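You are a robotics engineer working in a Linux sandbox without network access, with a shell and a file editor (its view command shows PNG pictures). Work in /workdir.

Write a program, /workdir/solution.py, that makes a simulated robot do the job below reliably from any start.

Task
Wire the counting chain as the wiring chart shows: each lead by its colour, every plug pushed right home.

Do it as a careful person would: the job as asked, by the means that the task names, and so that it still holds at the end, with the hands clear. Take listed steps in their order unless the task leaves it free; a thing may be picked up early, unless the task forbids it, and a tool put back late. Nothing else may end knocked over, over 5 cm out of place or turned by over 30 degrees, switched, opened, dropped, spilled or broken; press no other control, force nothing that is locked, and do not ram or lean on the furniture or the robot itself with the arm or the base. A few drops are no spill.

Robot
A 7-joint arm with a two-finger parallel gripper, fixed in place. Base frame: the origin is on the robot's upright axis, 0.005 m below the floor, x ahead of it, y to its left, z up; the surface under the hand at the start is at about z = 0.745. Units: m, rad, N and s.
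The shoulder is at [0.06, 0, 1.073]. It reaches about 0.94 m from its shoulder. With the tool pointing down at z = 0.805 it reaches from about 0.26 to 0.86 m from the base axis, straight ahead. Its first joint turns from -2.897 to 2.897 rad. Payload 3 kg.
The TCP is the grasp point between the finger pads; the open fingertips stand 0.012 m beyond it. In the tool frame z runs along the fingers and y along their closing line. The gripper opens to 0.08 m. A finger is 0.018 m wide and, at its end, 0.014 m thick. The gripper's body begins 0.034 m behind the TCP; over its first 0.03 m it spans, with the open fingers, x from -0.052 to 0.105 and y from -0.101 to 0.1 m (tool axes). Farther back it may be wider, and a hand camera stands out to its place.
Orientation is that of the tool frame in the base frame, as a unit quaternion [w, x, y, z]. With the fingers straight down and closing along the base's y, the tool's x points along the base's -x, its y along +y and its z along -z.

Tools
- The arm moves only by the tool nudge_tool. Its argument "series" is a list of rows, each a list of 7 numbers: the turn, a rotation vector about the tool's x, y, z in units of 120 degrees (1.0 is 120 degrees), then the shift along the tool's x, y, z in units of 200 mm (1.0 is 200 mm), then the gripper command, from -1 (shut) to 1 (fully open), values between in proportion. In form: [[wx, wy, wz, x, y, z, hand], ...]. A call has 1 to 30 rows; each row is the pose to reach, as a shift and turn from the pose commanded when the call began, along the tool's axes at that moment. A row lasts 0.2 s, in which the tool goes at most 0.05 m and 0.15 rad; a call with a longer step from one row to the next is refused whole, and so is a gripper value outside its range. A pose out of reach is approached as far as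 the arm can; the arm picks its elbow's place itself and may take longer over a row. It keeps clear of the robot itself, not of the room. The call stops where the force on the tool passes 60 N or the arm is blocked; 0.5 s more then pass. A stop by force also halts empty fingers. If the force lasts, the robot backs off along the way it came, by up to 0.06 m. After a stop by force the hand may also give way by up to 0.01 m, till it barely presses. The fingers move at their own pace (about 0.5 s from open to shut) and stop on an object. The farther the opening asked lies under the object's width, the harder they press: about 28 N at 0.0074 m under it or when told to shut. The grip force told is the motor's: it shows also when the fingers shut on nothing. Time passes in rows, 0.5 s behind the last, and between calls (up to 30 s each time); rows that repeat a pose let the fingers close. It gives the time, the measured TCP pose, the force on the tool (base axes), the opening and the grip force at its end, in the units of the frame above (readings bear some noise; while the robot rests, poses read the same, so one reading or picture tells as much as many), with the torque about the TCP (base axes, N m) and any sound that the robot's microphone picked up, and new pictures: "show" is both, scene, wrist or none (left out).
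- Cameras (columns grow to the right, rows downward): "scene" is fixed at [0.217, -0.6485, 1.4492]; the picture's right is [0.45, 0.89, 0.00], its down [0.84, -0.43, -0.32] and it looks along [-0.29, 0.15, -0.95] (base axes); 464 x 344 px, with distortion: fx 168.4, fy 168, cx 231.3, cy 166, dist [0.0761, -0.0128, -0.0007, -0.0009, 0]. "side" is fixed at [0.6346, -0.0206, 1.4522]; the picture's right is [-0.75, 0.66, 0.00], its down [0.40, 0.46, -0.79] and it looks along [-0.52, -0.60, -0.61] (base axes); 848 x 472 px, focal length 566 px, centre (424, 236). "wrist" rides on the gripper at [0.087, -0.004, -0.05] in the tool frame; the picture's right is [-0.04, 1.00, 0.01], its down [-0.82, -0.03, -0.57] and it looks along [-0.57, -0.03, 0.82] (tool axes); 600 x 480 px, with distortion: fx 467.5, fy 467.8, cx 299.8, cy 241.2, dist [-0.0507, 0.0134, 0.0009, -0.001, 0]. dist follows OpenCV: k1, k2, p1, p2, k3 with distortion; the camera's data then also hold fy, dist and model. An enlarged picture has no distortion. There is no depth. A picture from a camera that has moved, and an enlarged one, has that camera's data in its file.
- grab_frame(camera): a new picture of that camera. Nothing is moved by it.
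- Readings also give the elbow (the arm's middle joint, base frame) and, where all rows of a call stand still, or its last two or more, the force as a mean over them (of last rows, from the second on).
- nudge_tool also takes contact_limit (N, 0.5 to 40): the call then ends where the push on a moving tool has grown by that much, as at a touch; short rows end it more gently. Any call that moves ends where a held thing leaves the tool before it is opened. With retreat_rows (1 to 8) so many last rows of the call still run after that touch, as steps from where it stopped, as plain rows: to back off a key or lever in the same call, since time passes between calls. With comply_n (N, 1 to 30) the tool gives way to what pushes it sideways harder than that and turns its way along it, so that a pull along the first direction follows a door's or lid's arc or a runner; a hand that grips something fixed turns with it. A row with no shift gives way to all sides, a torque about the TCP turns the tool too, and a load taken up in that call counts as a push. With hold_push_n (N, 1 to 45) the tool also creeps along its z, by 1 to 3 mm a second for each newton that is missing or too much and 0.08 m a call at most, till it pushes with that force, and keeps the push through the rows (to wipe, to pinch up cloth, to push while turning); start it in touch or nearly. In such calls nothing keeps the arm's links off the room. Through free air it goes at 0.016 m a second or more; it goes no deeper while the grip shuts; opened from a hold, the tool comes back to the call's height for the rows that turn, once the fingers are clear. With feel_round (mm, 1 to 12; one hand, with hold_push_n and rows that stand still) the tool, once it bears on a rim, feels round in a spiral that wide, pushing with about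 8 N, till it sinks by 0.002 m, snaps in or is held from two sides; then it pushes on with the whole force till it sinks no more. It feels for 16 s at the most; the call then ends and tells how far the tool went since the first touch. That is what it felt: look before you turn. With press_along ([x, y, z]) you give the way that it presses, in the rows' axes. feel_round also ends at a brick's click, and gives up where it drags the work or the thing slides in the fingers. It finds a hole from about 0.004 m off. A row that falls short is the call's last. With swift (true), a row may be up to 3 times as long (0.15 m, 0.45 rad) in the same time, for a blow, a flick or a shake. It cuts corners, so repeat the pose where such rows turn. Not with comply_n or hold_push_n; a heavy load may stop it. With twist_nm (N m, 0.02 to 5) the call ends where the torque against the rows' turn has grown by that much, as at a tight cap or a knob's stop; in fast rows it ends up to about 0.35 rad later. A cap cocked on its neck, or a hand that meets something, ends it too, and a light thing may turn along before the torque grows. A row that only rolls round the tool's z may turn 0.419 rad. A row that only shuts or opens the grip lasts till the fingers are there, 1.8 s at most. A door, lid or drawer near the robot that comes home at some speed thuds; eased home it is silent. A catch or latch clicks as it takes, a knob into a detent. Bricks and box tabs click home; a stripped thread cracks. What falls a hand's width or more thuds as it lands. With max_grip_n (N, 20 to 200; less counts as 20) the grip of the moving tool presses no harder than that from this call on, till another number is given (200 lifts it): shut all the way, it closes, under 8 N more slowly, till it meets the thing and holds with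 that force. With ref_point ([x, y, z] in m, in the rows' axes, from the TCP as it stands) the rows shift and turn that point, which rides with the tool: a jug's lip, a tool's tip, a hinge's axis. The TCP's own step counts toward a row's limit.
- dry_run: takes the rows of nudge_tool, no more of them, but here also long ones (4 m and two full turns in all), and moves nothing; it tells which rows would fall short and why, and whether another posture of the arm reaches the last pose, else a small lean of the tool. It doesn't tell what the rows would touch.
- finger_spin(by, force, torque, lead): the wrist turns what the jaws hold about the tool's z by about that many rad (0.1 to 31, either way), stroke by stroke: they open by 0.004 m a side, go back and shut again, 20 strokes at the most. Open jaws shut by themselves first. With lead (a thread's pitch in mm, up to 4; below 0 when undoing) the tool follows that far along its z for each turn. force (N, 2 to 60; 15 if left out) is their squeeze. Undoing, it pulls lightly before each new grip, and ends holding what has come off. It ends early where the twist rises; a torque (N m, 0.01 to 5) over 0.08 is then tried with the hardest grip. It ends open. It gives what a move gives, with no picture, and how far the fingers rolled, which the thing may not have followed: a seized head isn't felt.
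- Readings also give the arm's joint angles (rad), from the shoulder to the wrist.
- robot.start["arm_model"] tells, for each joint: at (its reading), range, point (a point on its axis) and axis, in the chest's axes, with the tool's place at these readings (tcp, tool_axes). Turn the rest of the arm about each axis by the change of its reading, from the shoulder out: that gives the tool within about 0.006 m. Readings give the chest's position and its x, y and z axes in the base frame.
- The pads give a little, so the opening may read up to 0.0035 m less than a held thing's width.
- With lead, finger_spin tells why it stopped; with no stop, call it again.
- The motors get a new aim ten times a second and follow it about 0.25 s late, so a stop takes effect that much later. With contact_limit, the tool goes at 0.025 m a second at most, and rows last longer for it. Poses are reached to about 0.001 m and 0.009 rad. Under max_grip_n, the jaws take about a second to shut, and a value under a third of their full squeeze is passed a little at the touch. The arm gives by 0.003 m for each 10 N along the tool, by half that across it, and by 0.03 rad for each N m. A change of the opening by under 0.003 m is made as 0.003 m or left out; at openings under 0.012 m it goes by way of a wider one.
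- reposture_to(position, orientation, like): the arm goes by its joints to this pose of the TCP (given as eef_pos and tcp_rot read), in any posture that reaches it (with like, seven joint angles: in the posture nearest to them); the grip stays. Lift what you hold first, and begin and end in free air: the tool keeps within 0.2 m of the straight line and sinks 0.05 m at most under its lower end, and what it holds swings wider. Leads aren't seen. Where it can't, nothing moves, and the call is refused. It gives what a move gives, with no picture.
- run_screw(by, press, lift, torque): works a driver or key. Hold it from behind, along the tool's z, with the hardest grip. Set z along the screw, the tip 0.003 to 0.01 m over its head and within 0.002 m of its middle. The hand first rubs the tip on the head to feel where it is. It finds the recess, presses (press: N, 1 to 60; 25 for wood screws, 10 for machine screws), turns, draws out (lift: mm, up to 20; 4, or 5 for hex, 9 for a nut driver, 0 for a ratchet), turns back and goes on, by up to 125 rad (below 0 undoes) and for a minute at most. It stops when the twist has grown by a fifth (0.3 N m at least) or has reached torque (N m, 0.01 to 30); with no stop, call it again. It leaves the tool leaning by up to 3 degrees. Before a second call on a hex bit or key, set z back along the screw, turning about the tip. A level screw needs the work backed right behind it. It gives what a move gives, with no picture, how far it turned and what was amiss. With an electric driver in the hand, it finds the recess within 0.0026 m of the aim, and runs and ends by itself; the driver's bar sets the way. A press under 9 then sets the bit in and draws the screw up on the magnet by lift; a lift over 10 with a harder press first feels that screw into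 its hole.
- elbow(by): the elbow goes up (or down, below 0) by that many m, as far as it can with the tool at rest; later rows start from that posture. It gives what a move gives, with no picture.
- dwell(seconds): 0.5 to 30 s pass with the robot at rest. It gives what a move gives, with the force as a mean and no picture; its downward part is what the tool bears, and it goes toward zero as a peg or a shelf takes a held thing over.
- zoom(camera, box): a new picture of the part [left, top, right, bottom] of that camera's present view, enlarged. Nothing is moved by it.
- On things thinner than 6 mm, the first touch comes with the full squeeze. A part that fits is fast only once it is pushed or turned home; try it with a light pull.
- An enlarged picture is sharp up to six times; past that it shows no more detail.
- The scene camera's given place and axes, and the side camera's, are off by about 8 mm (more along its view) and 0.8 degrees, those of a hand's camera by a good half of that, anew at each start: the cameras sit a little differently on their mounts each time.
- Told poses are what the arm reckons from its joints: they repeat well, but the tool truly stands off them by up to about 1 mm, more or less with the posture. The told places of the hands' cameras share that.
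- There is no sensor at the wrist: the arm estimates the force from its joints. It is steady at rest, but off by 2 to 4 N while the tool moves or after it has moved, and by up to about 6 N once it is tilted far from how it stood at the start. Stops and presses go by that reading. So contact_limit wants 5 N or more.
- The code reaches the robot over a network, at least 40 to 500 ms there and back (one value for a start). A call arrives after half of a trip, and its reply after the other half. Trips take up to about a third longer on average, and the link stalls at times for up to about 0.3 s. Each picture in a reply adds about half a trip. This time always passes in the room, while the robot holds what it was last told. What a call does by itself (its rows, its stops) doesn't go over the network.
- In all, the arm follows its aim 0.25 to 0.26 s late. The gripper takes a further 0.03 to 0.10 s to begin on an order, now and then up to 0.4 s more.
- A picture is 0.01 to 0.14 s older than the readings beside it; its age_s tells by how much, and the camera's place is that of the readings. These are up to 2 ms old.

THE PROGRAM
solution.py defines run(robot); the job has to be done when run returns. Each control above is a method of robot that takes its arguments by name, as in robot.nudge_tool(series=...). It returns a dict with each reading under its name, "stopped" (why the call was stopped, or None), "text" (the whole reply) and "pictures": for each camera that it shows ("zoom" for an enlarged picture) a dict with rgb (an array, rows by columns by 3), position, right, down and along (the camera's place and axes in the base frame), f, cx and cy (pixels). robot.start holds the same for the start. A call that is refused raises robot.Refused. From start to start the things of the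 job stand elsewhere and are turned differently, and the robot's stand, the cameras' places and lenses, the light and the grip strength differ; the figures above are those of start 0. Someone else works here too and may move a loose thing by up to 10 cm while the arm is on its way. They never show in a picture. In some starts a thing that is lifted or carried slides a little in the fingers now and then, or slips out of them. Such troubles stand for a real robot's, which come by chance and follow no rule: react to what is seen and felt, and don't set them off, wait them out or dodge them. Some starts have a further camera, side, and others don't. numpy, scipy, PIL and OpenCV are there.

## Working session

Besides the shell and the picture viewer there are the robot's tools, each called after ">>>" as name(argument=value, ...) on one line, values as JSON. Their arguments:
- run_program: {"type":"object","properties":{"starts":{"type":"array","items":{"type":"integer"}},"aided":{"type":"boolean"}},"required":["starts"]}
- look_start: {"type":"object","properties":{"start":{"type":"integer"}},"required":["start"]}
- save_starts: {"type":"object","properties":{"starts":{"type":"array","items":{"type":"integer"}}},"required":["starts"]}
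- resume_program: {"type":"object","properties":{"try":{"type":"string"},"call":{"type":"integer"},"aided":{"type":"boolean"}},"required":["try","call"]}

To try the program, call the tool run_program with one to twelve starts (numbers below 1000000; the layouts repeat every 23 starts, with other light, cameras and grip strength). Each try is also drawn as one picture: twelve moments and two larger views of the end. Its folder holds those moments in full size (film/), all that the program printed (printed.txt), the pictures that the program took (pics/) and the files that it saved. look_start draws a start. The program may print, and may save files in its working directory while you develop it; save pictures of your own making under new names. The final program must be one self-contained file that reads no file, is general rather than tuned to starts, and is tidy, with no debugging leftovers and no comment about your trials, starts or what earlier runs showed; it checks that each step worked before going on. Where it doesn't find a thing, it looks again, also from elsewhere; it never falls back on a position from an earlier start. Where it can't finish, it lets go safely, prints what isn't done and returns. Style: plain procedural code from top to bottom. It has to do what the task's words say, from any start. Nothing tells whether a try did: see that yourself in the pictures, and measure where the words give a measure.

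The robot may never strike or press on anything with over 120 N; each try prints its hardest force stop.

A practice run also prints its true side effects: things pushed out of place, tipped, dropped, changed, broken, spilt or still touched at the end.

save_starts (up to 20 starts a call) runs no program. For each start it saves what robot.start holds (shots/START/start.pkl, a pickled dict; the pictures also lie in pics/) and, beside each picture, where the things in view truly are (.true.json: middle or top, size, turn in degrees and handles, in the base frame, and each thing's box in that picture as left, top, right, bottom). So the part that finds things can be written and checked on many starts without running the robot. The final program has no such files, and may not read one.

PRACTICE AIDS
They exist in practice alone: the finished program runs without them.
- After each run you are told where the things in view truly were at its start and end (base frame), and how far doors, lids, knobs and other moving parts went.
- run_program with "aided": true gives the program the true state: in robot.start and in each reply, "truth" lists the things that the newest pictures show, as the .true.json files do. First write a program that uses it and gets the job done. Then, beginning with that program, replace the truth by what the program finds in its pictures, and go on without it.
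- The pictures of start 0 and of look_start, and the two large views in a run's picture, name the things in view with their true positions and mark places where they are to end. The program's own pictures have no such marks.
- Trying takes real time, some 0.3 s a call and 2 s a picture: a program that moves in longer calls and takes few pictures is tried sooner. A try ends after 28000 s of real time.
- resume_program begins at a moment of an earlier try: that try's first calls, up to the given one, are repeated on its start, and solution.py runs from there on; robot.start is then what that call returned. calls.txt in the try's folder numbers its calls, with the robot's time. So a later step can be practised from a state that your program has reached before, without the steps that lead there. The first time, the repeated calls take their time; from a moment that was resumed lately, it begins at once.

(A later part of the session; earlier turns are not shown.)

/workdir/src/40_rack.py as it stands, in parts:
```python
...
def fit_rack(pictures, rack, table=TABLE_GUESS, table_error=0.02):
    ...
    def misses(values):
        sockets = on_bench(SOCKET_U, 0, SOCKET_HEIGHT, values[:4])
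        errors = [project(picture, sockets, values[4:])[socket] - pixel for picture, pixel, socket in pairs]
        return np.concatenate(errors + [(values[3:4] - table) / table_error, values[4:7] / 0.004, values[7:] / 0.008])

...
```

```bash
cd /workdir && cat src/60_plan.py src/70_act.py src/85_begin.py src/90_run.py build.sh devwrap.py lib.py
```

```text
# ---------------------------------------------------------------- room for the hand

def hand_outline(opening):
    """Points on the hand's outer edges, in the tool frame."""
    body = [(side * x, y, z) for x, z in ((0.018, -0.036), (0.023, -0.06), (0.025, -0.1)) for side in (-1, 1)
            for y in np.linspace(-0.103, 0.103, 17)]
    block = [(-0.053, y, z) for y in (-0.022, 0.0, 0.022) for z in (-0.046, -0.083)]
    camera = [(x, y, z) for x, z in ((0.075, -0.06), (0.098, -0.049), (0.113, -0.072)) for y in (-0.018, 0.0, 0.018)]
    fingers = [(x, side * (opening / 2 + y), z) for y, z in ((0.0, 0.012), (0.014, 0.012), (0.026, -0.025))
               for x in (-0.009, 0.009) for side in (-1, 1)]
    return np.array(body + block + camera + fingers)


def clearance(points):
    """The least distance from a set of points to the rack and the plugs that sit in it."""
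    blocks = [(-0.33, 0.33, 0.0, BOX_TOP), (-0.21, -0.08, -0.03, 0.165), (-0.362, 0.362, 0.006, 0.012)]
    blocks += [(SOCKET_U[socket] - 0.008, SOCKET_U[socket] + 0.008, 0.05, 0.053) for socket in S["plugged"]]
    u, v, w = np.moveaxis(to_bench(points), -1, 0)
    return np.min([np.maximum(np.maximum(left - u, u - right), np.maximum(v - front, w - top)).min(-1)
                   for left, right, front, top in blocks], axis=0)


def hand_room(position, axes, opening):
    return clearance(position + hand_outline(opening) @ axes.T)


def at_height(point, height):
    return np.r_[point[:2], S["rack"][2] + height]


def touch_height(tilt):
    """The TCP's height over the table when the fingertips touch it."""
    return 0.0123 * np.cos(tilt) + 0.009 * np.sin(tilt)


def patch(image, point, heading, along, across):
    """How many square millimetres of a map lie in a rectangle laid out from a point and a heading."""
    a, b = np.meshgrid(np.arange(*along, 0.002), np.arange(*across, 0.002))
    points = point + a[..., None] * unit(heading) + b[..., None] * unit(heading + np.pi / 2)
    return 4 * sample(image, cells(points)).sum()


def stroke(image, points, width, value):
    cv2.polylines(image, [np.rint(cells(np.array(points))).astype(np.int32)], False, value, width)


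def others(bench, plug, own_cable):
    """Maps of all that lies on the table, and of the plugs alone, without this plug and the cable behind it."""
    own = bench["masks"][plug["colour"]].copy()
    stroke(own, [plug["place"], plug["place"] - TAIL * plug_axis(plug)], 26, 0)
    stroke(own, own_cable, 14, 0)
    plugs = np.zeros_like(own)
    for other in bench["plugs"]:
        if other is not plug:
            stroke(plugs, [other["place"] + ahead * plug_axis(other) for ahead in (-0.015, 0.012)], 14, 1)
    foreign = sum(mask for colour, mask in bench["masks"].items() if colour != plug["colour"])
    stroke(foreign, [plug["place"] + ahead * plug_axis(plug) for ahead in (0.0, TIP)], 16, 0)
    return np.minimum(own + foreign + plugs, 1), plugs


def repeats(kind, point):
    return sum(done == kind and np.linalg.norm((place - point)[:2]) < 0.015 for done, place in S["tried"])


# ---------------------------------------------------------------- choosing what to do

def grasp_heading(plug, margin):
    """The heading in which the leaning hand can take this plug off the table, or None."""
    position = at_height(grip_point(plug), touch_height(TILT))
    for heading in plug["heading"] + np.radians([0, -6, 6, -12, 12]):
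        axes = tool_axes(heading, TILT)
        if (abs(wrap(heading - S["rack"][3])) < 2.5 and hand_room(position, axes, PLUG_OPENING) > margin
                and -2.2 < wrap(heading - bearing(position))
                and all(posture(at_height(position, w), axes) is not None for w in (0.01, SAFE_HEIGHT))):
            return heading
    return None


def crowding(bench, plug):
    """From 0 to 1: how much lies where the fingers and the camera go to take this plug."""
    everything, plugs = others(bench, plug, plug["cable"][:16])
    point, span = grip_point(plug), PLUG_OPENING / 2 + 0.015
    area = (patch(everything, point, plug["heading"], (-0.008, 0.012), (-span, span))
            + patch(plugs, point, plug["heading"], (-0.012, 0.018), (-span, span))
            + patch(plugs, point, plug["heading"], (-0.12, -0.1), (-0.016, 0.016)))
    return min(1.0, area / 50)


def overlaid(bench, plug):
    """How heavily the leads that cross over this plug's cable count, those near the plug the most."""
    spots = cells(plug["cable"])[None]
    own = sample(bench["masks"][plug["colour"]], spots)[0]
    total = 0.0
    for colour, mask in bench["masks"].items():
        under = np.flatnonzero((sample(mask, spots)[0] > 0.4) & (own < 0.5))
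        if colour != plug["colour"] and len(under):
            total += max(0.2, 1 - under[0] * 0.005 / 0.3)
    return total


def cable_grips(bench, plug):
    """Ways to take hold of a plug's cable, the best first: (cost, index on the cable, heading, tilt, opening)."""
    cable = plug["cable"]
    last = min(len(cable) - (28 if plug["anchor"] is not None else 5), 66)
    grips = []
    everything, _ = others(bench, plug, cable)
    own = bench["masks"][plug["colour"]]
    for index in range(3, last, 2):
        point, course = cable[index], cable[index - 2] - cable[index + 2]
        if sample(cv2.dilate(own, np.ones((3, 3))), cells(cable[None, index - 1:index + 2])).min() < 0.5:
            continue
        base = 10 * abs(index * 0.005 - 0.03) + 1.5 * repeats("draw", point)
        best = []
        for slant in np.radians([0, -20, 20, -35, 35, -50, 50, -60, 60, -70, 70]):
            for tilt, half_finger in ((0.0, 0.009), (0.45, 0.005)):
                opening = 2 * (0.007 + half_finger * abs(np.sin(slant))) / np.cos(slant)
                for flip in (0, np.pi):
                    heading = np.arctan2(course[1], course[0]) + slant + flip
                    position, axes = at_height(point, touch_height(tilt)), tool_axes(heading, tilt)
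                    if (opening > 0.08 or abs(wrap(heading - S["rack"][3])) > 1.9
                            or hand_room(position, axes, opening) < 0.005):
                        continue
                    along, inner = (-half_finger - 0.002, half_finger + 0.003), opening / 2
                    area = (patch(everything, point, heading, along, (-inner - 0.017, inner + 0.017))
                            + patch(own, point, heading, along, (inner, inner + 0.015))
                            + patch(own, point, heading, along, (-inner - 0.015, -inner)))
                    cost = base + 1.2 * slant ** 2 + tilt + 0.1 * flip + 4 * min(1.0, area / 50)
                    best.append((cost, index, heading, tilt, opening))
        grips += sorted(best)[:2]
    return sorted(grips)


def plan_draw(bench, plug):
    """The best way to draw a plug by its cable to where it can be taken: (cost, grip, end point, end heading)."""
    cable, facing = plug["cable"], S["rack"][3]
    everything, _ = others(bench, plug, cable)
    free = cv2.distanceTransform((everything < 0.5).astype(np.uint8), cv2.DIST_L2, 3) / 1000
    shifts = np.array([length * unit(facing + turn) for length in np.arange(0.04, 0.27, 0.02)
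                       for turn in np.radians(np.arange(0, 360, 15))])
    outline = hand_outline(PLUG_OPENING)
    plans = []
    for grip in cable_grips(bench, plug):
        cost, index, heading, tilt, opening = grip
        if len(plans) == 8:
            break
        if any(posture(at_height(cable[index], w), tool_axes(heading, tilt)) is None for w in (0.01, SAFE_HEIGHT)):
            continue
        # Each link of the cable follows the one before it; the last link is the plug.
        links = np.vstack([cable[index:1:-2], at_height(plug["place"] - TAIL * plug_axis(plug), 0.002),
                           at_height(plug["place"], 0.002)])
        lengths = np.linalg.norm(np.diff(links, axis=0), axis=1)
        chain = np.repeat(links[:, None], len(shifts), 1)
        for _ in range(25):
            chain[0] += shifts / 25
            for i, length in enumerate(lengths):
                gap = chain[i] - chain[i + 1]
                chain[i + 1] += gap * np.maximum(0, 1 - length / (np.linalg.norm(gap, axis=1, keepdims=True) + 1e-9))
        pointing = chain[-1] - chain[-2]
        headings = np.arctan2(pointing[:, 1], pointing[:, 0])
        spots = chain[-1] - pointing * GRIP_BACK / TAIL + 0.013 * UP
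        room = clearance(np.array([spot + outline @ tool_axes(h, TILT).T for spot, h in zip(spots, headings)]))
        space = sample(free, cells(np.stack([spots, chain[-1], chain[0]])))
        radius = np.linalg.norm((spots - S["shoulder"])[:, :2], axis=1)
        u, v, _ = to_bench(chain[0]).T
        backward = (links[1] - links[0]) / lengths[0]
        costs = (cost + 3 * ramp(room, 0.03, 0.0) + 20 * np.maximum(-room, 0)
                 + 2 * ramp(space[0], 0.032, 0.012) + ramp(space[1], 0.02, 0.008) + 0.4 * ramp(space[2], 0.025, 0.01)
                 + 3 * ramp(np.abs(wrap(headings - facing)), 1.0, 2.4) + 3 * ramp(radius, 0.74, 0.82)
                 + 3 * ramp(radius, 0.48, 0.38) + 5 * np.linalg.norm(shifts, axis=1)
                 + 2 * ramp(shifts @ backward / np.linalg.norm(shifts, axis=1), 0.0, 0.7)
                 + 3 * ramp(np.linalg.norm(chain[-1] - links[-1], axis=1), 0.025, 0.01))
        costs[(np.abs(u) > 0.42) | (v > 0.38)] = np.inf
        if plug["anchor"] is not None:
            costs[np.linalg.norm(chain[0] - plug["anchor"], axis=1) > CABLE - index * 0.005 - 0.04] = np.inf
        for choice in np.argsort(costs)[:25]:
            end, course = chain[0, choice], chain[min(2, len(lengths)), choice] - chain[0, choice]
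            turn = wrap(2 * (np.arctan2(course[1], course[0]) - heading)) / 2
            way = [(at_height(cable[index] + part * shifts[choice], 0.025), tool_axes(heading + part ** 2 * turn, tilt))
                   for part in np.linspace(0.125, 1, 8)]
            if (np.isfinite(costs[choice]) and abs(wrap(heading + turn - facing)) < 1.9
                    and all(hand_room(*pose, 0.02) > 0.005 for pose in way) and posture(*way[-1]) is not None):
                plans.append((costs[choice], grip, end, heading + turn))
                break
    return min(plans, key=lambda plan: plan[0], default=None)


def choose_step(bench):
    """The next thing to do: (plug, None) to plug it in, (plug, plan) to draw it clear first, or None."""
    ready, awkward = [], []
    for plug in bench["plugs"]:
        crowded = crowding(bench, plug)
        failures = repeats("plug", plug["place"])
        reachable = grasp_heading(plug, 0.007) is not None
        if reachable and failures < 3:
            cost = (4 * to_bench(plug["place"])[1] + overlaid(bench, plug) + plug["folding"]
                    - 0.5 * (plug["anchor"] is not None) + 8 * crowded + 4 * failures)
            ready.append((crowded > 0.25 or failures > 0, cost, plug))
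        if not reachable or crowded > 0.25 or failures:
            awkward.append(plug)
        plug["cornered"] = not reachable and to_bench(plug["place"])[1] < 0.1
        dbg(plug["colour"], plug["socket"], to_bench(plug["place"])[:2], round(np.degrees(wrap(plug["heading"] - S["rack"][3]))), 'reach', reachable, 'crowd', float(crowded), 'fail', failures, 'cable', len(plug["cable"]), 'cost', float(cost) if reachable and failures < 3 else None)
    ready.sort(key=lambda entry: entry[:2])
    # Plugs close under the rack come out first, while no plugged cable hangs over them.
    urgent = [plug for plug in awkward if plug["cornered"] and S["drawn"].count(plug["socket"]) < 1]
    for group, limit in ((urgent, 6.0), ([] if ready and not ready[0][0] else awkward, np.inf)):
        plans = [(plug, plan_draw(bench, plug)) for plug in group]
        plans = [(plan[0] + overlaid(bench, plug) + 1.5 * S["drawn"].count(plug["socket"]), plug, plan)
                 for plug, plan in plans if plan is not None and plan[0] < limit]
        if plans:
            cost, plug, plan = min(plans, key=lambda entry: entry[0])
            if group is urgent or not ready or cost < ready[0][1] + 2:
                return plug, plan
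    return (ready[0][2], None) if ready else None


# ---------------------------------------------------------------- looking at the table

def rise():
    if S["tcp"][2] < S["rack"][2] + SAFE_HEIGHT - 0.01:
        line(at_height(S["tcp"], SAFE_HEIGHT))


def look_down_at(point):
    """A close picture of a spot on the table from above, or None."""
    for heading in (S["rack"][3], bearing(point)):
        for slope in (0.25, 0.4, 0.55, 0.7):
            axes = tool_axes(heading, slope - 0.55)
            lens = axes @ S["lens"]
            eye = point - (SAFE_HEIGHT + lens[2]) * np.tan(slope) * unit(heading)
            if travel(at_height(eye - lens, SAFE_HEIGHT), axes):
                return look()
    return None


def overview(spots):
    """Pictures from high up; each shows the table from its spot (u, v) toward the robot."""
    pictures = []
    for u, v in sorted(spots, reverse=bool(to_bench(S["tcp"])[0] > 0)):
        for back in (0.32, 0.38, 0.26, 0.44):
            axes = tool_axes(S["rack"][3], np.arctan2(back, 0.5) - np.arctan(1.2))
            if travel(on_bench(u, v + back, 0.5) - axes @ S["lens"], axes, slack=0.05):
                pictures.append(look())
                break
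    return pictures


def cable_end(mask, start):
    """The spot of a lead's colour farthest from `start` that its cable could reach."""
    rows, columns = np.nonzero(cv2.blur(mask, (3, 3)) > 0.8)
    points = np.vstack([from_cells(columns, rows, 0.002), start])
    distance = np.linalg.norm(points - start, axis=1)
    return points[np.argmax(distance * (distance < CABLE))]


def read_table(pictures):
    """The loose plugs in the pictures, each with its cable and the socket that it belongs in."""
    masks = table_map(pictures)
    bench = {"masks": masks, "plugs": [], "missing": 0, "surplus": 0}
    for colour, sockets in S["chart"].items():
        empty = [socket for socket in sockets if socket not in S["plugged"]]
        found = detect_plugs(masks, colour)
        bench["missing"] += max(0, len(empty) - len(found))
        bench["surplus"] += sum(plug["score"] > 0.85 for plug in found[len(empty):])
        plugs = []
        for plug in found[:len(empty)]:
            nearest = min(pictures, key=lambda picture: np.linalg.norm(picture["position"] - plug["place"]))
            plugs.append(refine_plug(plug, [nearest]) or plug)
        plugs.sort(key=lambda plug: to_bench(plug["place"])[0])
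        if len(plugs) == 1 and wrap(plugs[0]["heading"] - S["rack"][3]) < 0:
            empty.reverse()
        tails = [plug["place"] - TAIL * plug_axis(plug) for plug in plugs]
        for i, (plug, socket) in enumerate(zip(plugs, empty)):
            partner = sum(sockets) - socket
            plug.update(socket=socket, anchor=None, folding=0.0)
            if partner in S["plugged"]:
                end = plug["anchor"] = on_bench(SOCKET_U[partner], 0.03, 0.002)
            elif len(plugs) == 2:
                end = tails[1 - i]
            else:
                end = cable_end(masks[colour], tails[i])
            if plug["anchor"] is None:
                spread = (SOCKET_U[socket] - to_bench(end)[0]) * np.sign(socket - partner)
                plug["folding"] = 5 * max(0.0, 0.3 - spread)
            plug["cable"] = trace_cable(masks, colour, tails[i], end)
        bench["plugs"] += plugs
    return bench


def survey_table():
    """Look over the table, and further afield if a plug is missing."""
    rise()
    pictures = overview([(-0.2, -0.02), (0.2, -0.02)])
    bench = read_table(pictures)
    if bench["missing"]:
        bench = read_table(pictures + overview([(-0.36, -0.02), (-0.16, 0.16), (0.0, -0.02), (0.2, 0.16), (0.4, -0.02)]))
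    return bench


# ---------------------------------------------------------------- handling

def touch_down(point, tilt):
    """Lower the fingertips onto the table and ease them off it again. False if something is under them."""
    floor = touch_height(tilt)
    if not line(at_height(point, floor + 0.018))["stopped"]:
        line(at_height(point, floor - 0.0025), step=0.003, hold=2, contact_limit=9)
    height = to_bench(S["tcp"])[2]
    dbg('touch', float(height - floor))
    line(at_height(point, height + 0.0005))
    return height < floor + 0.0025


def feel_table(bench):
    """Find the table's height by touch, at a bare spot, and fit the rack again with it."""
    bare = (sum(bench["masks"].values()) < 0.5).astype(np.uint8)
    space = np.minimum(cv2.distanceTransform(bare, cv2.DIST_L2, 3), 65) - 60 * np.hypot(MAP_U, MAP_V - 0.12)
    space[(MAP_V < 0.09) | (MAP_V > 0.32) | (np.abs(MAP_U) > 0.34)] = -np.inf
    row, column = np.unravel_index(space.argmax(), space.shape)
    spot = from_cells(column, row, 0)
    if travel(at_height(spot, SAFE_HEIGHT), tool_axes(S["rack"][3], 0.3)):
        line(at_height(spot, touch_height(0.3) + 0.01), opening=PLUG_OPENING)
        if line(at_height(spot, touch_height(0.3) - 0.008), step=0.001, contact_limit=7)["stopped"]:
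            dbg('table', float(to_bench(S["tcp"])[2] - touch_height(0.3)))
            fit_rack(S["rack_views"], S["rack"], S["tcp"][2] - touch_height(0.3), 0.0003)
        rise()


def draw_clear(plug, plan):
    """Take a plug's cable and draw it, so that the plug comes to lie where the hand can get at it."""
    _, (_, index, heading, tilt, opening), end, end_heading = plan
    point = plug["cable"][index]
    S["tried"].append(("draw", point))
    picture = look_down_at(point)
    if picture is None:
        return
    rows, columns = np.nonzero(table_map([picture])[plug["colour"]] > 0.6)
    seen = from_cells(columns, rows, 0.005)
    distance = np.linalg.norm(seen - point, axis=1)
    if not len(seen) or distance.min() > 0.008:
        return
    point = seen[distance < distance.min() + 0.004].mean(0)
    axes = tool_axes(heading, tilt)
    shortfall = 0.004 - hand_room(at_height(point, touch_height(tilt)), axes, opening)
    point = point - max(0.0, shortfall) * unit(S["rack"][3])
    if not travel(at_height(point, SAFE_HEIGHT), axes):
        return
    line(at_height(point, 0.07), opening=opening)
    touch_down(point, tilt)
    line(S["aim"][0], opening=0.0, hold=3)
    if S["width"] > 0.001:
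        S["drawn"].append(plug["socket"])
        height = touch_height(tilt) + 0.018
        line(at_height(point, height), step=0.01)
        for part in (0.5, 1.0):
            turned = tool_axes(heading + part ** 2 * (end_heading - heading), tilt)
            if line(at_height(point + part * (end - point), height), turned, step=0.015)["stopped"]:
                break
        line(at_height(S["aim"][0], touch_height(tilt) + 0.006), step=0.004, contact_limit=8)
    line(S["aim"][0], opening=0.018, hold=2)


def pick_up(plug):
    """Take a plug off the table by its barrel. Gives the TCP's height over its pin, or None."""
    above = look_down_at(plug["place"])
    seen = None if above is None else refine_plug(plug, [above])
    heading = None if seen is None else grasp_heading(seen, 0.004)
    if heading is None or not travel(at_height(grip_point(seen), SAFE_HEIGHT), tool_axes(heading, TILT)):
        dbg('no close-up', seen is None, heading)
        return None
    dbg('above', to_bench(seen["place"]), float(np.degrees(wrap(seen["heading"] - S["rack"][3]))), float(seen["agreeing"]))
    line(at_height(grip_point(seen), 0.075), opening=PLUG_OPENING)
    seen = refine_plug(seen, [above, look()])
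    dbg('hover', *([None] if seen is None else [to_bench(seen["place"]), float(np.degrees(wrap(seen["heading"] - S["rack"][3]))), float(np.degrees(seen["pitch"])), float(seen["agreeing"])]))
    if seen is None or to_bench(seen["place"])[2] > 0.013 or abs(seen["pitch"]) > 0.2:
        return None
    point = grip_point(seen)
    if hand_room(at_height(point, touch_height(TILT)), S["aim"][1], PLUG_OPENING) < 0.002:
        return None
    if not touch_down(point, TILT):
        return None
    line(S["aim"][0], opening=0.0, hold=3)
    if not holding_plug():
        line(S["aim"][0], opening=max(PLUG_OPENING, S["width"] + 0.006), hold=2)
        return None
    return touch_height(TILT) + 0.0005 - PLUG_RADIUS


def holding_plug():
    return 0.0115 < S["width"] < 0.0148


def put_down():
    """Lay what the hand holds on the table in front of the rack and let go."""
    u, v, _ = to_bench(S["tcp"])
    if S["width"] > 0.001:
        line(on_bench(u, max(v, 0.13), 0.06), step=0.02)
        line(at_height(S["aim"][0], touch_height(TILT) + 0.004), step=0.005, contact_limit=8)
    line(S["aim"][0], opening=PLUG_OPENING, hold=2)


def carry_to(socket):
    """Bring the held plug in front of a socket. False if it is lost on the way."""
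    u, v, _ = to_bench(S["tcp"])
    line(on_bench(u, v, 0.04), step=0.015)
    line(on_bench(u, max(v, 0.135), 0.075), step=0.02)
    return (holding_plug() and travel(on_bench(SOCKET_U[socket], 0.135, 0.075), tool_axes(S["rack"][3], TILT), 0.015)
            and not line(on_bench(SOCKET_U[socket], 0.052, 0.07), step=0.02)["stopped"] and holding_plug())


def push_home(socket, over_pin):
    """Feel the held plug's pin into a socket and push until it snaps. True if it is home."""
    home, rim = GRIP_BACK + SEATED, GRIP_BACK + TIP
    centre = np.array([SOCKET_U[socket], 0.0, SOCKET_HEIGHT + over_pin])
    for aside, higher in ((0, 0), (0, 0.004), (0, -0.004), (0.004, 0), (-0.004, 0), (0, 0.008)):
        u, _, w = centre + np.mean(S["offsets"], axis=0) + [aside, 0, higher]
        line(on_bench(u, rim + 0.006, w), step=0.01)
        depth, entered = rim - 0.002, False
        while depth > home - 0.016 and holding_plug():
            depth -= 0.003
            reply = line(on_bench(u, depth, w), step=0.003, hold=2)
            now, push = to_bench(S["tcp"]), -S["force"] @ unit(S["rack"][3])
            if "snap" in reply["text"]:
                S["offsets"].append(now - centre)
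                dbg('snap', now - centre, float(push))
                return True
            if not entered and now[1] < rim - 0.004:
                u, w, entered = now[0], now[2], True
            if reply["stopped"] or push > (45 if entered else 20):
                break
        if not holding_plug():
            return False
        line(on_bench(u, rim + 0.006, w), step=0.004)
    return False


def plug_in(plug):
    """Take one plug from the table to its socket."""
    S["tried"].append(("plug", plug["place"]))
    over_pin = pick_up(plug)
    if over_pin is None:
        return
    if carry_to(plug["socket"]) and push_home(plug["socket"], over_pin):
        S["plugged"][plug["socket"]] = plug["colour"]
        line(S["tcp"], step=0.004)
        line(S["aim"][0], opening=PLUG_OPENING + 0.004, hold=2)
        line(S["aim"][0] + 0.04 * UP - 0.01 * unit(S["rack"][3]), step=0.02)
    else:
        put_down()


def begin(robot):
    start = take(robot.start)
    wrist = start["pictures"]["wrist"]
    S["robot"] = robot
    S["model"] = {key: np.array(value, float) for key, value in start["arm_model"].items()}
    S["chest"] = np.array(start["chest position"], float)
    S["chest_axes"] = np.array(start["chest axes"], float).T
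    S["shoulder"] = S["chest"] + S["chest_axes"] @ S["model"]["point"][0]
    S["home"], S["aim"], S["opening"] = S["tcp"], (S["tcp"], S["axes"]), 0.08
    S["lens"] = S["axes"].T @ (wrist["position"] - S["tcp"])
    S["sight"] = S["axes"].T @ wrist["along"]
    S["mount"] = np.zeros(6)
    S["plugged"], S["tried"], S["drawn"], S["offsets"] = {}, [], [], [np.zeros(3)]


def run(robot):
    begin(robot)
    if not find_rack():
        print("Not done: the instruments weren't found, so no lead is plugged in.")
        return
    S["chart"] = dict(zip(HUES, CHART_ROWS))
    feel_table(survey_table())
    for _ in range(30):
        bench = survey_table()
        step = choose_step(bench)
        if step is None:
            break
        plug, plan = step
        dbg('STEP', plug["colour"], plug["socket"], *([] if plan is None else ['draw cost', float(plan[0]), 's', plan[1][1] * 5, 'from', to_bench(plug["cable"][plan[1][1]])[:2], 'head', round(np.degrees(wrap(plan[1][2] - S["rack"][3]))), 'tilt', plan[1][3], 'open', float(plan[1][4]), 'to', to_bench(plan[2])[:2], round(np.degrees(wrap(plan[3] - S["rack"][3])))]))
        if plan is None:
            plug_in(plug)
        else:
            draw_clear(plug, plan)
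    for colour, sockets in S["chart"].items():
        for socket in sockets:
            if socket not in S["plugged"]:
                print(f"Not done: the {colour} lead isn't in {SOCKETS[socket]}.")
#!/bin/bash
# dev build keeps dbg lines and the logging wrapper; "final" strips both
cd /workdir
if [ "$1" = final ]; then cat src/*.py | grep -v '^ *dbg(' > solution.py; else cat src/*.py devwrap.py > solution.py; fi
python3 -m py_compile solution.py && wc -l solution.py


_run=run
def run(robot):
    import pickle,sys,time,traceback
    log=[];out=open('dev.txt','w')
    class W:
        start=robot.start;Refused=robot.Refused
        def __getattr__(self,name):
            def f(**kw):
                fr=sys._getframe(1);st=[]
                while fr and len(st)<4:
                    st.append(fr.f_code.co_name);fr=fr.f_back
                try:r=getattr(robot,name)(**kw)
                except robot.Refused as e:
                    print(len(log),name,'REFUSED',e,file=out,flush=True);raise
                rr={k:v for k,v in r.items() if k!='pictures'}
                rr['pictures']={k:{a:b for a,b in v.items() if a!='rgb'} for k,v in (r.get('pictures') or {}).items()}
                log.append((name,kw,rr,st))
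                ex=[l for l in r['text'].split('\n') if l.split(':')[0] not in ('clock','eef_pos','tcp_rot','force','mean force','torque','grip_width','finger_force','joint angles','elbow','chest position','chest axes',"joints allow a turn about the tool's z of")]
                s='%d %s %s'%(len(log),name[:5],'<'.join(st[:3]))
                if 'eef_pos' in r:
                    p=np.array(r['eef_pos']);F=np.array(r.get('mean force',r['force']))
                    if 'rack' in S:F=to_bench(F+S['rack'][:3]);p=to_bench(p)
                    s+=' t=%.1f p=%s F=%s w=%.1f'%(r['clock'],(p*1000).round(1).tolist(),F.round(1).tolist(),r['grip_width']*1000)
                    if 'like' in kw:s+=' dq=%.2f dp=%.1f'%(abs(np.array(kw['like'])-r['joint angles']).max(),1000*np.linalg.norm(np.array(kw['position'])-r['eef_pos']))
                print(s,r.get('stopped') or '',' | '.join(ex) if name!='grab_frame' else '',file=out,flush=True)
                return r
            return f
    global dbg
    def dbg(*a):print('   #',*[np.round(x,4).tolist() if isinstance(x,(np.ndarray,float)) else x for x in a],file=out,flush=True)
    t0=time.time()
    try:_run(W())
    finally:
        print('real time %.0f cpu %.0f'%(time.time()-t0,time.process_time()),file=out,flush=True)
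        st={k:v for k,v in robot.start.items() if k!='pictures'}
        pickle.dump(dict(log=log,start=st,S={k:v for k,v in S.items() if k not in ('robot','rack_views')}),open('log.pkl','wb'))
import glob,pickle,json,sys,time
from dv import load,mont
for _f in sorted(glob.glob('/workdir/src/[0-8]*.py')): exec(compile(open(_f).read(),_f,'exec'))
def setup(s):
    S['model']={k:np.array(v,float) for k,v in s['arm_model'].items()};S['chest']=np.array(s['chest position']);S['chest_axes']=np.array(s['chest axes']).T
    S['shoulder']=S['chest']+S['model']['point'][0];S['home']=np.array(s['eef_pos']);S['mount']=np.zeros(6)
import os
def open_run(d):
    """returns log entries with pictures loaded lazily"""
    L=pickle.load(open(d+'/log.pkl','rb'));S.clear();S.update(L['S'])
    fs=[f for f in sorted(glob.glob(d+'/pics/*_wrist.png')) if not f.endswith('/000_wrist.png')]
    pics=[];k=0
    for i,(name,kw,r,st) in enumerate(L['log']):
        if 'tcp_rot' in r: tool=Rotation.from_quat(np.roll(r['tcp_rot'],-1)).as_matrix()
        if 'wrist' in r['pictures']:
            if k<len(fs):pics.append(dict(r['pictures']['wrist'],file=fs[k],on_hand=True,tool=tool,call=i+1,stack=st,truth=r.get('truth')))
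            k+=1
    return L,pics
def rgb(p):
    p['rgb']=cv2.imread(p['file'])[...,::-1].copy();return p
def dbg(*a):print('   #',*[np.round(x,4).tolist() if isinstance(x,(np.ndarray,float)) else x for x in a])
COL=dict(red=(0,0,255),yellow=(0,200,230),blue=(255,60,0),green=(0,170,0))
def draw_map(masks,plugs=(),traces=()):
    im=np.full(MAP_U.shape+(3,),255.)
    for k,m in masks.items(): im=im*(1-m[...,None])+m[...,None]*COL[k]
    im=im.astype(np.uint8)
    for p in plugs:
        a,b=cells(np.array([p['place']-.019*plug_axis(p),p['place']+.022*plug_axis(p)])).round().astype(int)
        cv2.arrowedLine(im,a,b,(0,0,0),1,tipLength=.3)
    for t in traces:
        for q in cells(t).round().astype(int)[::2]:cv2.circle(im,q,1,(0,0,0),-1)
    return im
```

```bash
cd /workdir && sed -i 's/(values\[3:4\] - table)/(values[2:3] - table)/' src/40_rack.py && ./build.sh && ls runs | tail -3 && ls runs/005_start* | head -20
```

```text
1088 solution.py
008_start20
008_start21
008_start22
calls.txt
film
film.png
pics
printed.txt
solution.py
```

>>> run_program(starts=[22,0,3], aided=true)

```text
start 22: the program ran to its end; ended at 522 s after 297 calls; force stops 0; side effects: none; picture: runs/009_start22/film.png
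truly, at the start (base frame, m): red lead middle [0.603, 0.009, 0.739]; red plug middle [0.598, 0.233, 0.743], turned -116.0 degrees; red plug middle [0.614, -0.215, 0.743], turned -5.0 degrees; yellow lead middle [0.631, 0.202, 0.739]; yellow plug middle [0.618, 0.421, 0.743], turned -30.0 degrees; yellow plug middle [0.645, -0.022, 0.743], turned 165.0 degrees; blue lead middle [0.494, 0.03, 0.739]; blue plug middle [0.512, 0.246, 0.743], turned -157.0 degrees; blue plug middle [0.539, -0.182, 0.743], turned 31.0 degrees; green lead middle [0.575, 0.189, 0.739]; green plug middle [0.556, 0.413, 0.743], turned -104.0 degrees; green plug middle [0.594, -0.035, 0.743], turned 0.0 degrees
truly, at the end (base frame, m): red lead middle [0.613, 0.24, 0.761]; red plug middle [0.601, 0.251, 0.743], turned 5.0 degrees; red plug middle [0.746, 0.348, 0.781], turned -172.0 degrees; yellow lead middle [0.628, 0.169, 0.759]; yellow plug middle [0.743, 0.282, 0.781], turned -13.0 degrees; yellow plug middle [0.729, 0.059, 0.781], turned -106.0 degrees; blue lead middle [0.622, 0.112, 0.759]; blue plug middle [0.738, 0.203, 0.781], turned -55.0 degrees; blue plug middle [0.724, -0.007, 0.781], turned -95.0 degrees; green lead middle [0.621, 0.02, 0.759]; green plug middle [0.733, 0.138, 0.78], turned -25.0 degrees; green plug middle [0.718, -0.104, 0.781], turned 171.0 degrees
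Not done: the red lead isn't in HV SUPPLY OUT.

start 0: the program ran to its end; ended at 866 s after 542 calls; force stops 0; side effects: none; picture: runs/009_start0/film.png
truly, at the start (base frame, m): red lead middle [0.113, -0.612, 0.748]; red plug middle [0.331, -0.614, 0.752], turned 136.0 degrees; red plug middle [-0.106, -0.614, 0.752], turned 100.0 degrees; yellow lead middle [0.219, -0.669, 0.748]; yellow plug middle [0.444, -0.653, 0.752], turned -94.0 degrees; yellow plug middle [-0.005, -0.686, 0.752], turned -115.0 degrees; blue lead middle [0.131, -0.441, 0.748]; blue plug middle [0.355, -0.456, 0.752], turned 71.0 degrees; blue plug middle [-0.094, -0.425, 0.752], turned -99.0 degrees; green lead middle [0.283, -0.564, 0.748]; green plug middle [0.505, -0.544, 0.752], turned -125.0 degrees; green plug middle [0.074, -0.633, 0.752], turned -157.0 degrees
truly, at the end (base frame, m): red lead middle [0.406, -0.57, 0.767]; red plug middle [0.463, -0.685, 0.79], turned -49.0 degrees; red plug middle [0.366, -0.691, 0.79], turned 92.0 degrees; yellow lead middle [0.183, -0.597, 0.766]; yellow plug middle [0.301, -0.696, 0.79], turned 4.0 degrees; yellow plug middle [0.077, -0.711, 0.79], turned 5.0 degrees; blue lead middle [0.104, -0.599, 0.768]; blue plug middle [0.222, -0.702, 0.79], turned -49.0 degrees; blue plug middle [0.011, -0.716, 0.79], turned -9.0 degrees; green lead middle [0.025, -0.609, 0.768]; green plug middle [0.156, -0.705, 0.79], turned -31.0 degrees; green plug middle [-0.086, -0.723, 0.79], turned 154.0 degrees

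start 3: the program ran to its end; ended at 956 s after 529 calls; force stops 1, the hardest at 103 N; side effects: none; picture: runs/009_start3/film.png
truly, at the start (base frame, m): red lead middle [0.665, 0.011, 0.751]; red plug middle [0.706, 0.232, 0.756], turned 1.0 degrees; red plug middle [0.625, -0.211, 0.756], turned -173.0 degrees; yellow lead middle [0.625, 0.149, 0.752]; yellow plug middle [0.687, 0.32, 0.756], turned -74.0 degrees; yellow plug middle [0.724, -0.03, 0.756], turned -49.0 degrees; blue lead middle [0.514, 0.028, 0.752]; blue plug middle [0.461, 0.242, 0.756], turned 3.0 degrees; blue plug middle [0.493, -0.18, 0.756], turned 161.0 degrees; green lead middle [0.533, 0.136, 0.753]; green plug middle [0.537, 0.343, 0.756], turned -158.0 degrees; green plug middle [0.436, -0.061, 0.756], turned -40.0 degrees
truly, at the end (base frame, m): red lead middle [0.685, 0.392, 0.771]; red plug middle [0.789, 0.398, 0.793], turned 0.0 degrees; red plug middle [0.778, 0.301, 0.793], turned 167.0 degrees; yellow lead middle [0.662, 0.158, 0.771]; yellow plug middle [0.771, 0.236, 0.793], turned -83.0 degrees; yellow plug middle [0.747, 0.012, 0.793], turned 138.0 degrees; blue lead middle [0.648, 0.042, 0.77]; blue plug middle [0.763, 0.157, 0.793], turned 11.0 degrees; blue plug middle [0.741, -0.053, 0.793], turned 147.0 degrees; green lead middle [0.657, -0.007, 0.776]; green plug middle [0.756, 0.091, 0.794], turned 138.0 degrees; green plug middle [0.731, -0.149, 0.793], turned 83.0 degrees
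```

```bash
cd /workdir && cut -c1-170 runs/009_start22/dev.txt | sed -n 18,130p
```

```text
18 repos travel<overview<survey_table t=29.2 p=[199.8, 178.9, 301.6] F=[-1.7, -0.4, -1.1] w=79.9 dq=0.01 dp=0.6  
19 repos travel<overview<survey_table t=31.3 p=[201.2, 229.7, 429.4] F=[-1.0, -0.9, -1.9] w=79.9 dq=0.00 dp=0.4  
20 grab_ look<overview<survey_table  
21 repos travel<overview<survey_table t=34.1 p=[-200.0, 230.0, 428.7] F=[0.5, -0.1, -1.9] w=79.9 dq=0.02 dp=1.6  
22 grab_ look<overview<survey_table  
23 repos travel<feel_table<run t=38.6 p=[-107.3, 262.4, 293.9] F=[0.2, -0.5, -1.4] w=79.9 dq=0.05 dp=0.5  
24 repos travel<feel_table<run t=40.1 p=[-60.9, 278.8, 227.5] F=[-0.1, -0.5, -0.2] w=79.9 dq=0.05 dp=0.6  
25 repos travel<feel_table<run t=41.9 p=[-13.6, 294.8, 160.1] F=[-1.6, 0.1, -1.2] w=79.9 dq=0.04 dp=0.5  
26 nudge line<feel_table<run t=44.0 p=[-14.0, 294.9, 24.7] F=[-0.2, -0.8, -0.8] w=23.2  
27 nudge line<feel_table<run t=47.9 p=[-14.0, 294.7, 13.7] F=[1.7, 2.8, 4.7] w=23.2 stopped in row 15: the force on the tool changed by as much as was asked; the commande
   # table -0.0007
28 nudge line<rise<feel_table t=50.6 p=[-13.8, 295.1, 159.9] F=[-0.1, -0.8, -1.4] w=23.2  
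29 repos travel<overview<survey_table t=52.8 p=[-106.5, 262.1, 295.2] F=[1.5, -0.2, -1.4] w=23.2 dq=0.02 dp=0.5  
30 repos travel<overview<survey_table t=55.3 p=[-199.4, 229.6, 429.7] F=[0.7, -0.9, -0.5] w=23.2 dq=0.02 dp=0.6  
31 grab_ look<overview<survey_table  
32 repos travel<overview<survey_table t=58.8 p=[199.5, 228.7, 429.4] F=[1.0, -0.4, -1.9] w=23.2 dq=0.01 dp=1.7  
33 grab_ look<overview<survey_table  
   # red 0 [-0.0525, 0.1514] 88 reach True crowd 1.0 fail 0 cable 78 cost 8.6057
   # red 1 [0.3906, 0.1075] -95 reach True crowd 0.0 fail 0 cable 78 cost 2.7023
   # yellow 2 [-0.2417, 0.1436] 72 reach True crowd 0.0 fail 0 cable 78 cost 0.683
   # yellow 5 [0.1953, 0.0887] -91 reach False crowd 0.0 fail 0 cable 78 cost None
   # blue 3 [-0.0606, 0.2372] 111 reach True crowd 0.0 fail 0 cable 78 cost 0.949
   # blue 6 [0.3622, 0.1855] -60 reach True crowd 0.0 fail 0 cable 78 cost 1.1846
   # green 4 [-0.2291, 0.2046] 99 reach True crowd 0.0 fail 0 cable 78 cost 1.5657
   # green 7 [0.2124, 0.1392] -84 reach True crowd 1.0 fail 0 cable 78 cost 8.5569
   # STEP yellow 5 draw cost 1.7487 s 25 from [0.1394, 0.088] head -51 tilt 0.45 open 0.0241 to [0.1394, 0.228] 0
34 repos travel<look_down_at<draw_clear t=64.2 p=[140.5, 75.7, 160.2] F=[-0.5, -0.4, -1.0] w=23.2 dq=0.03 dp=0.3  
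35 grab_ look<look_down_at<draw_clear  
36 repos travel<draw_clear<run t=67.0 p=[140.3, 82.8, 160.8] F=[0.2, -0.4, -0.7] w=23.2 dq=0.02 dp=0.9  
37 repos travel<draw_clear<run t=69.4 p=[139.6, 89.2, 160.8] F=[-1.0, 1.2, -0.2] w=23.2 dq=0.01 dp=0.8  
38 nudge line<draw_clear<run t=71.0 p=[139.9, 88.6, 70.8] F=[-0.1, -0.4, -0.4] w=23.2  
39 nudge line<touch_down<draw_clear t=72.2 p=[139.7, 89.4, 33.0] F=[-1.0, 0.1, -1.6] w=23.2  
40 nudge line<touch_down<draw_clear t=75.0 p=[139.2, 88.8, 15.4] F=[-0.7, 2.1, 7.1] w=23.2 stopped in row 9: the force on the tool changed by as much as was asked; the co
   # touch 0.0004
41 nudge line<touch_down<draw_clear t=76.2 p=[139.5, 88.7, 15.4] F=[-1.2, 0.2, -0.1] w=23.2  
42 nudge line<draw_clear<run t=78.2 p=[139.4, 88.7, 15.4] F=[-1.1, 0.1, 0.1] w=2.7  
43 nudge line<draw_clear<run t=79.5 p=[139.2, 89.3, 33.1] F=[-0.4, 0.4, -0.4] w=2.7  
44 nudge line<draw_clear<run t=81.5 p=[139.5, 158.2, 32.9] F=[-0.5, 0.0, -1.4] w=2.7  
45 nudge line<draw_clear<run t=83.4 p=[139.0, 227.8, 33.0] F=[-1.9, 1.0, -1.5] w=2.7  
46 nudge line<draw_clear<run t=85.1 p=[139.8, 227.7, 20.6] F=[-1.3, 0.6, -1.3] w=2.7  
47 nudge line<draw_clear<run t=86.8 p=[139.8, 227.7, 20.7] F=[-1.7, 0.4, -1.0] w=17.8  
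48 nudge line<rise<survey_table t=88.8 p=[140.5, 228.1, 159.8] F=[-0.2, -0.7, -1.0] w=17.8  
49 repos travel<overview<survey_table t=91.4 p=[171.3, 228.9, 295.7] F=[0.3, -0.1, -0.9] w=17.8 dq=0.04 dp=1.1  
50 repos travel<overview<survey_table t=93.6 p=[201.3, 229.1, 430.0] F=[0.2, -0.6, -0.3] w=17.8 dq=0.00 dp=0.5  
51 grab_ look<overview<survey_table  
52 repos travel<overview<survey_table t=96.4 p=[-199.7, 229.6, 430.0] F=[0.5, -1.3, -1.7] w=17.8 dq=0.04 dp=1.0  
53 grab_ look<overview<survey_table  
   # red 0 [-0.0507, 0.1676] 92 reach True crowd 1.0 fail 0 cable 78 cost 9.637
   # red 1 [0.3905, 0.1074] -94 reach True crowd 0.0 fail 0 cable 78 cost 2.9113
   # yellow 2 [-0.2041, 0.1395] 72 reach True crowd 0.0616 fail 0 cable 78 cost 1.0822
   # yellow 5 [0.2016, 0.1703] -43 reach True crowd 0.0 fail 0 cable 78 cost 0.7387
   # blue 3 [-0.0603, 0.2372] 111 reach True crowd 0.0 fail 0 cable 78 cost 0.9486
   # blue 6 [0.3621, 0.1856] -60 reach True crowd 0.0 fail 0 cable 78 cost 1.1867
   # green 4 [-0.229, 0.2047] 99 reach True crowd 0.0 fail 0 cable 78 cost 1.8835
   # green 7 [0.2123, 0.1396] -84 reach True crowd 1.0 fail 0 cable 78 cost 8.9417
   # STEP yellow 5
54 repos travel<look_down_at<pick_up t=100.5 p=[1.9, 193.7, 294.9] F=[0.2, -0.7, -1.4] w=17.8 dq=0.01 dp=0.4  
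55 repos travel<look_down_at<pick_up t=102.8 p=[202.2, 158.0, 160.0] F=[0.5, -0.7, -1.0] w=17.8 dq=0.01 dp=0.6  
56 grab_ look<look_down_at<pick_up  
57 repos travel<pick_up<plug_in t=105.6 p=[196.5, 170.0, 159.7] F=[-1.5, 0.2, -0.7] w=17.8 dq=0.02 dp=0.5  
58 repos travel<pick_up<plug_in t=108.4 p=[190.2, 182.9, 159.4] F=[-0.7, -0.2, -1.1] w=17.8 dq=0.10 dp=0.9  
   # above [0.2016, 0.171, 0.0071] -42.1553 0.9333
59 nudge line<pick_up<plug_in t=111.2 p=[191.7, 182.9, 74.9] F=[0.3, -0.1, 0.2] w=22.7  
60 grab_ look<pick_up<plug_in  
   # hover [0.2015, 0.1706, 0.0072] -42.1018 2.0971 0.85
61 nudge line<touch_down<pick_up t=113.9 p=[190.7, 182.5, 33.3] F=[-0.6, 0.3, -1.4] w=22.7  
62 nudge line<touch_down<pick_up t=116.7 p=[190.8, 182.5, 15.3] F=[0.6, 1.3, 7.3] w=22.7 stopped in row 9: the force on the tool changed by as much as was asked; the comm
   # touch 0.0001
63 nudge line<touch_down<pick_up t=117.8 p=[190.8, 182.6, 15.3] F=[-0.6, -0.1, -0.2] w=22.7  
64 nudge line<pick_up<plug_in t=119.7 p=[190.8, 182.6, 15.4] F=[-0.7, 0.0, -0.3] w=13.5  
65 nudge line<carry_to<plug_in t=121.0 p=[190.5, 182.5, 40.4] F=[-0.1, 0.1, -3.1] w=13.5  
66 nudge line<carry_to<plug_in t=122.3 p=[191.0, 183.0, 74.4] F=[-0.2, 1.0, -1.3] w=13.2  
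67 repos travel<carry_to<plug_in t=124.5 p=[152.1, 159.1, 74.8] F=[-1.9, -0.1, -0.7] w=13.5 dq=0.01 dp=0.6  
68 repos travel<carry_to<plug_in t=126.7 p=[111.8, 134.7, 75.2] F=[-2.4, 0.3, -1.7] w=13.2 dq=0.02 dp=0.4  
69 nudge line<carry_to<plug_in t=128.6 p=[112.1, 51.8, 70.2] F=[-0.1, -0.7, -2.1] w=13.2  
70 nudge line<push_home<plug_in t=129.9 p=[111.5, 44.4, 53.5] F=[-0.7, 0.2, -2.2] w=13.2  
71 nudge line<push_home<plug_in t=132.0 p=[112.3, 35.7, 53.4] F=[-0.3, 7.4, 0.5] w=13.2  
72 nudge line<push_home<plug_in t=133.8 p=[112.1, 33.6, 53.6] F=[-0.6, 10.7, 1.9] w=13.5  
73 nudge line<push_home<plug_in t=135.5 p=[112.2, 32.1, 52.8] F=[0.7, 16.5, 2.5] w=13.5  
74 nudge line<push_home<plug_in t=137.2 p=[112.3, 29.5, 53.2] F=[-0.0, 17.5, 1.4] w=13.5  
75 nudge line<push_home<plug_in t=138.9 p=[112.2, 27.8, 53.0] F=[0.8, 20.4, 1.8] w=13.5  heard: snap
   # snap [0.0002, 0.0278, -0.0007] 20.3602
76 nudge line<plug_in<run t=140.2 p=[112.2, 27.9, 52.9] F=[-0.6, 1.3, -1.1] w=13.5  
77 nudge line<plug_in<run t=141.9 p=[112.2, 27.9, 52.8] F=[-0.1, 0.8, -1.5] w=27.3  
78 nudge line<plug_in<run t=143.4 p=[112.6, 38.1, 91.9] F=[-0.7, -0.6, -0.9] w=27.3  
79 nudge line<rise<survey_table t=144.7 p=[112.3, 38.3, 159.5] F=[0.1, -0.5, -1.1] w=27.3  
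80 repos travel<overview<survey_table t=146.9 p=[157.2, 133.8, 294.9] F=[-1.5, -0.3, -1.6] w=27.3 dq=0.05 dp=0.6  
81 repos travel<overview<survey_table t=149.2 p=[201.2, 229.5, 429.6] F=[-1.0, -0.2, -0.8] w=27.3 dq=0.06 dp=0.3  
82 grab_ look<overview<survey_table  
83 repos travel<overview<survey_table t=152.7 p=[-198.4, 228.9, 429.7] F=[-0.3, -0.1, -0.9] w=27.3 dq=0.02 dp=0.6  
84 grab_ look<overview<survey_table  
   # red 0 [-0.051, 0.1683] 94 reach True crowd 1.0 fail 0 cable 78 cost 9.573
   # red 1 [0.3905, 0.1076] -94 reach True crowd 0.0 fail 0 cable 78 cost 3.1598
   # yellow 2 [-0.2081, 0.137] 60 reach True crowd 0.0 fail 0 cable 78 cost 0.0482
   # blue 3 [-0.0604, 0.2372] 110 reach True crowd 0.0 fail 0 cable 78 cost 0.9487
   # blue 6 [0.3622, 0.1857] -60 reach True crowd 0.0 fail 0 cable 78 cost 1.1867
   # green 4 [-0.229, 0.2047] 99 reach True crowd 0.0 fail 0 cable 78 cost 1.5667
   # green 7 [0.2123, 0.1395] -84 reach True crowd 1.0 fail 0 cable 78 cost 8.5582
   # STEP yellow 2
85 repos travel<look_down_at<pick_up t=157.2 p=[-207.0, 124.2, 160.0] F=[-2.1, -1.0, -2.4] w=27.3 dq=0.02 dp=0.3  
86 grab_ look<look_down_at<pick_up  
87 repos travel<pick_up<plug_in t=160.0 p=[-200.6, 134.7, 160.4] F=[-0.1, -1.6, 0.5] w=27.3 dq=0.01 dp=0.4  
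88 repos travel<pick_up<plug_in t=162.4 p=[-193.7, 146.0, 160.9] F=[-0.5, -0.4, -1.5] w=27.3 dq=0.03 dp=1.0  
   # above [-0.2081, 0.138, 0.0071] 61.5165 1.0
89 nudge line<pick_up<plug_in t=164.0 p=[-194.2, 145.2, 75.8] F=[-0.3, -1.3, -1.3] w=23.5  
90 grab_ look<pick_up<plug_in  
   # hover [-0.2082, 0.1375, 0.0063] 62.5486 2.0748 0.95
91 nudge line<touch_down<pick_up t=166.0 p=[-194.4, 145.4, 33.7] F=[-0.9, -0.7, -2.8] w=23.5  
92 nudge line<touch_down<pick_up t=168.7 p=[-194.1, 144.7, 15.5] F=[1.6, 2.1, 4.2] w=23.5 stopped in row 9: the force on the tool changed by as much as was asked; the com
   # touch 0.0003
93 nudge line<touch_down<pick_up t=169.8 p=[-194.2, 144.8, 15.5] F=[0.3, -0.1, -1.5] w=23.5  
94 nudge line<pick_up<plug_in t=171.7 p=[-194.2, 144.8, 15.5] F=[0.3, -0.1, -1.4] w=13.2  
95 nudge line<carry_to<plug_in t=173.1 p=[-194.2, 145.1, 39.2] F=[0.3, -0.2, -3.0] w=13.2  
```

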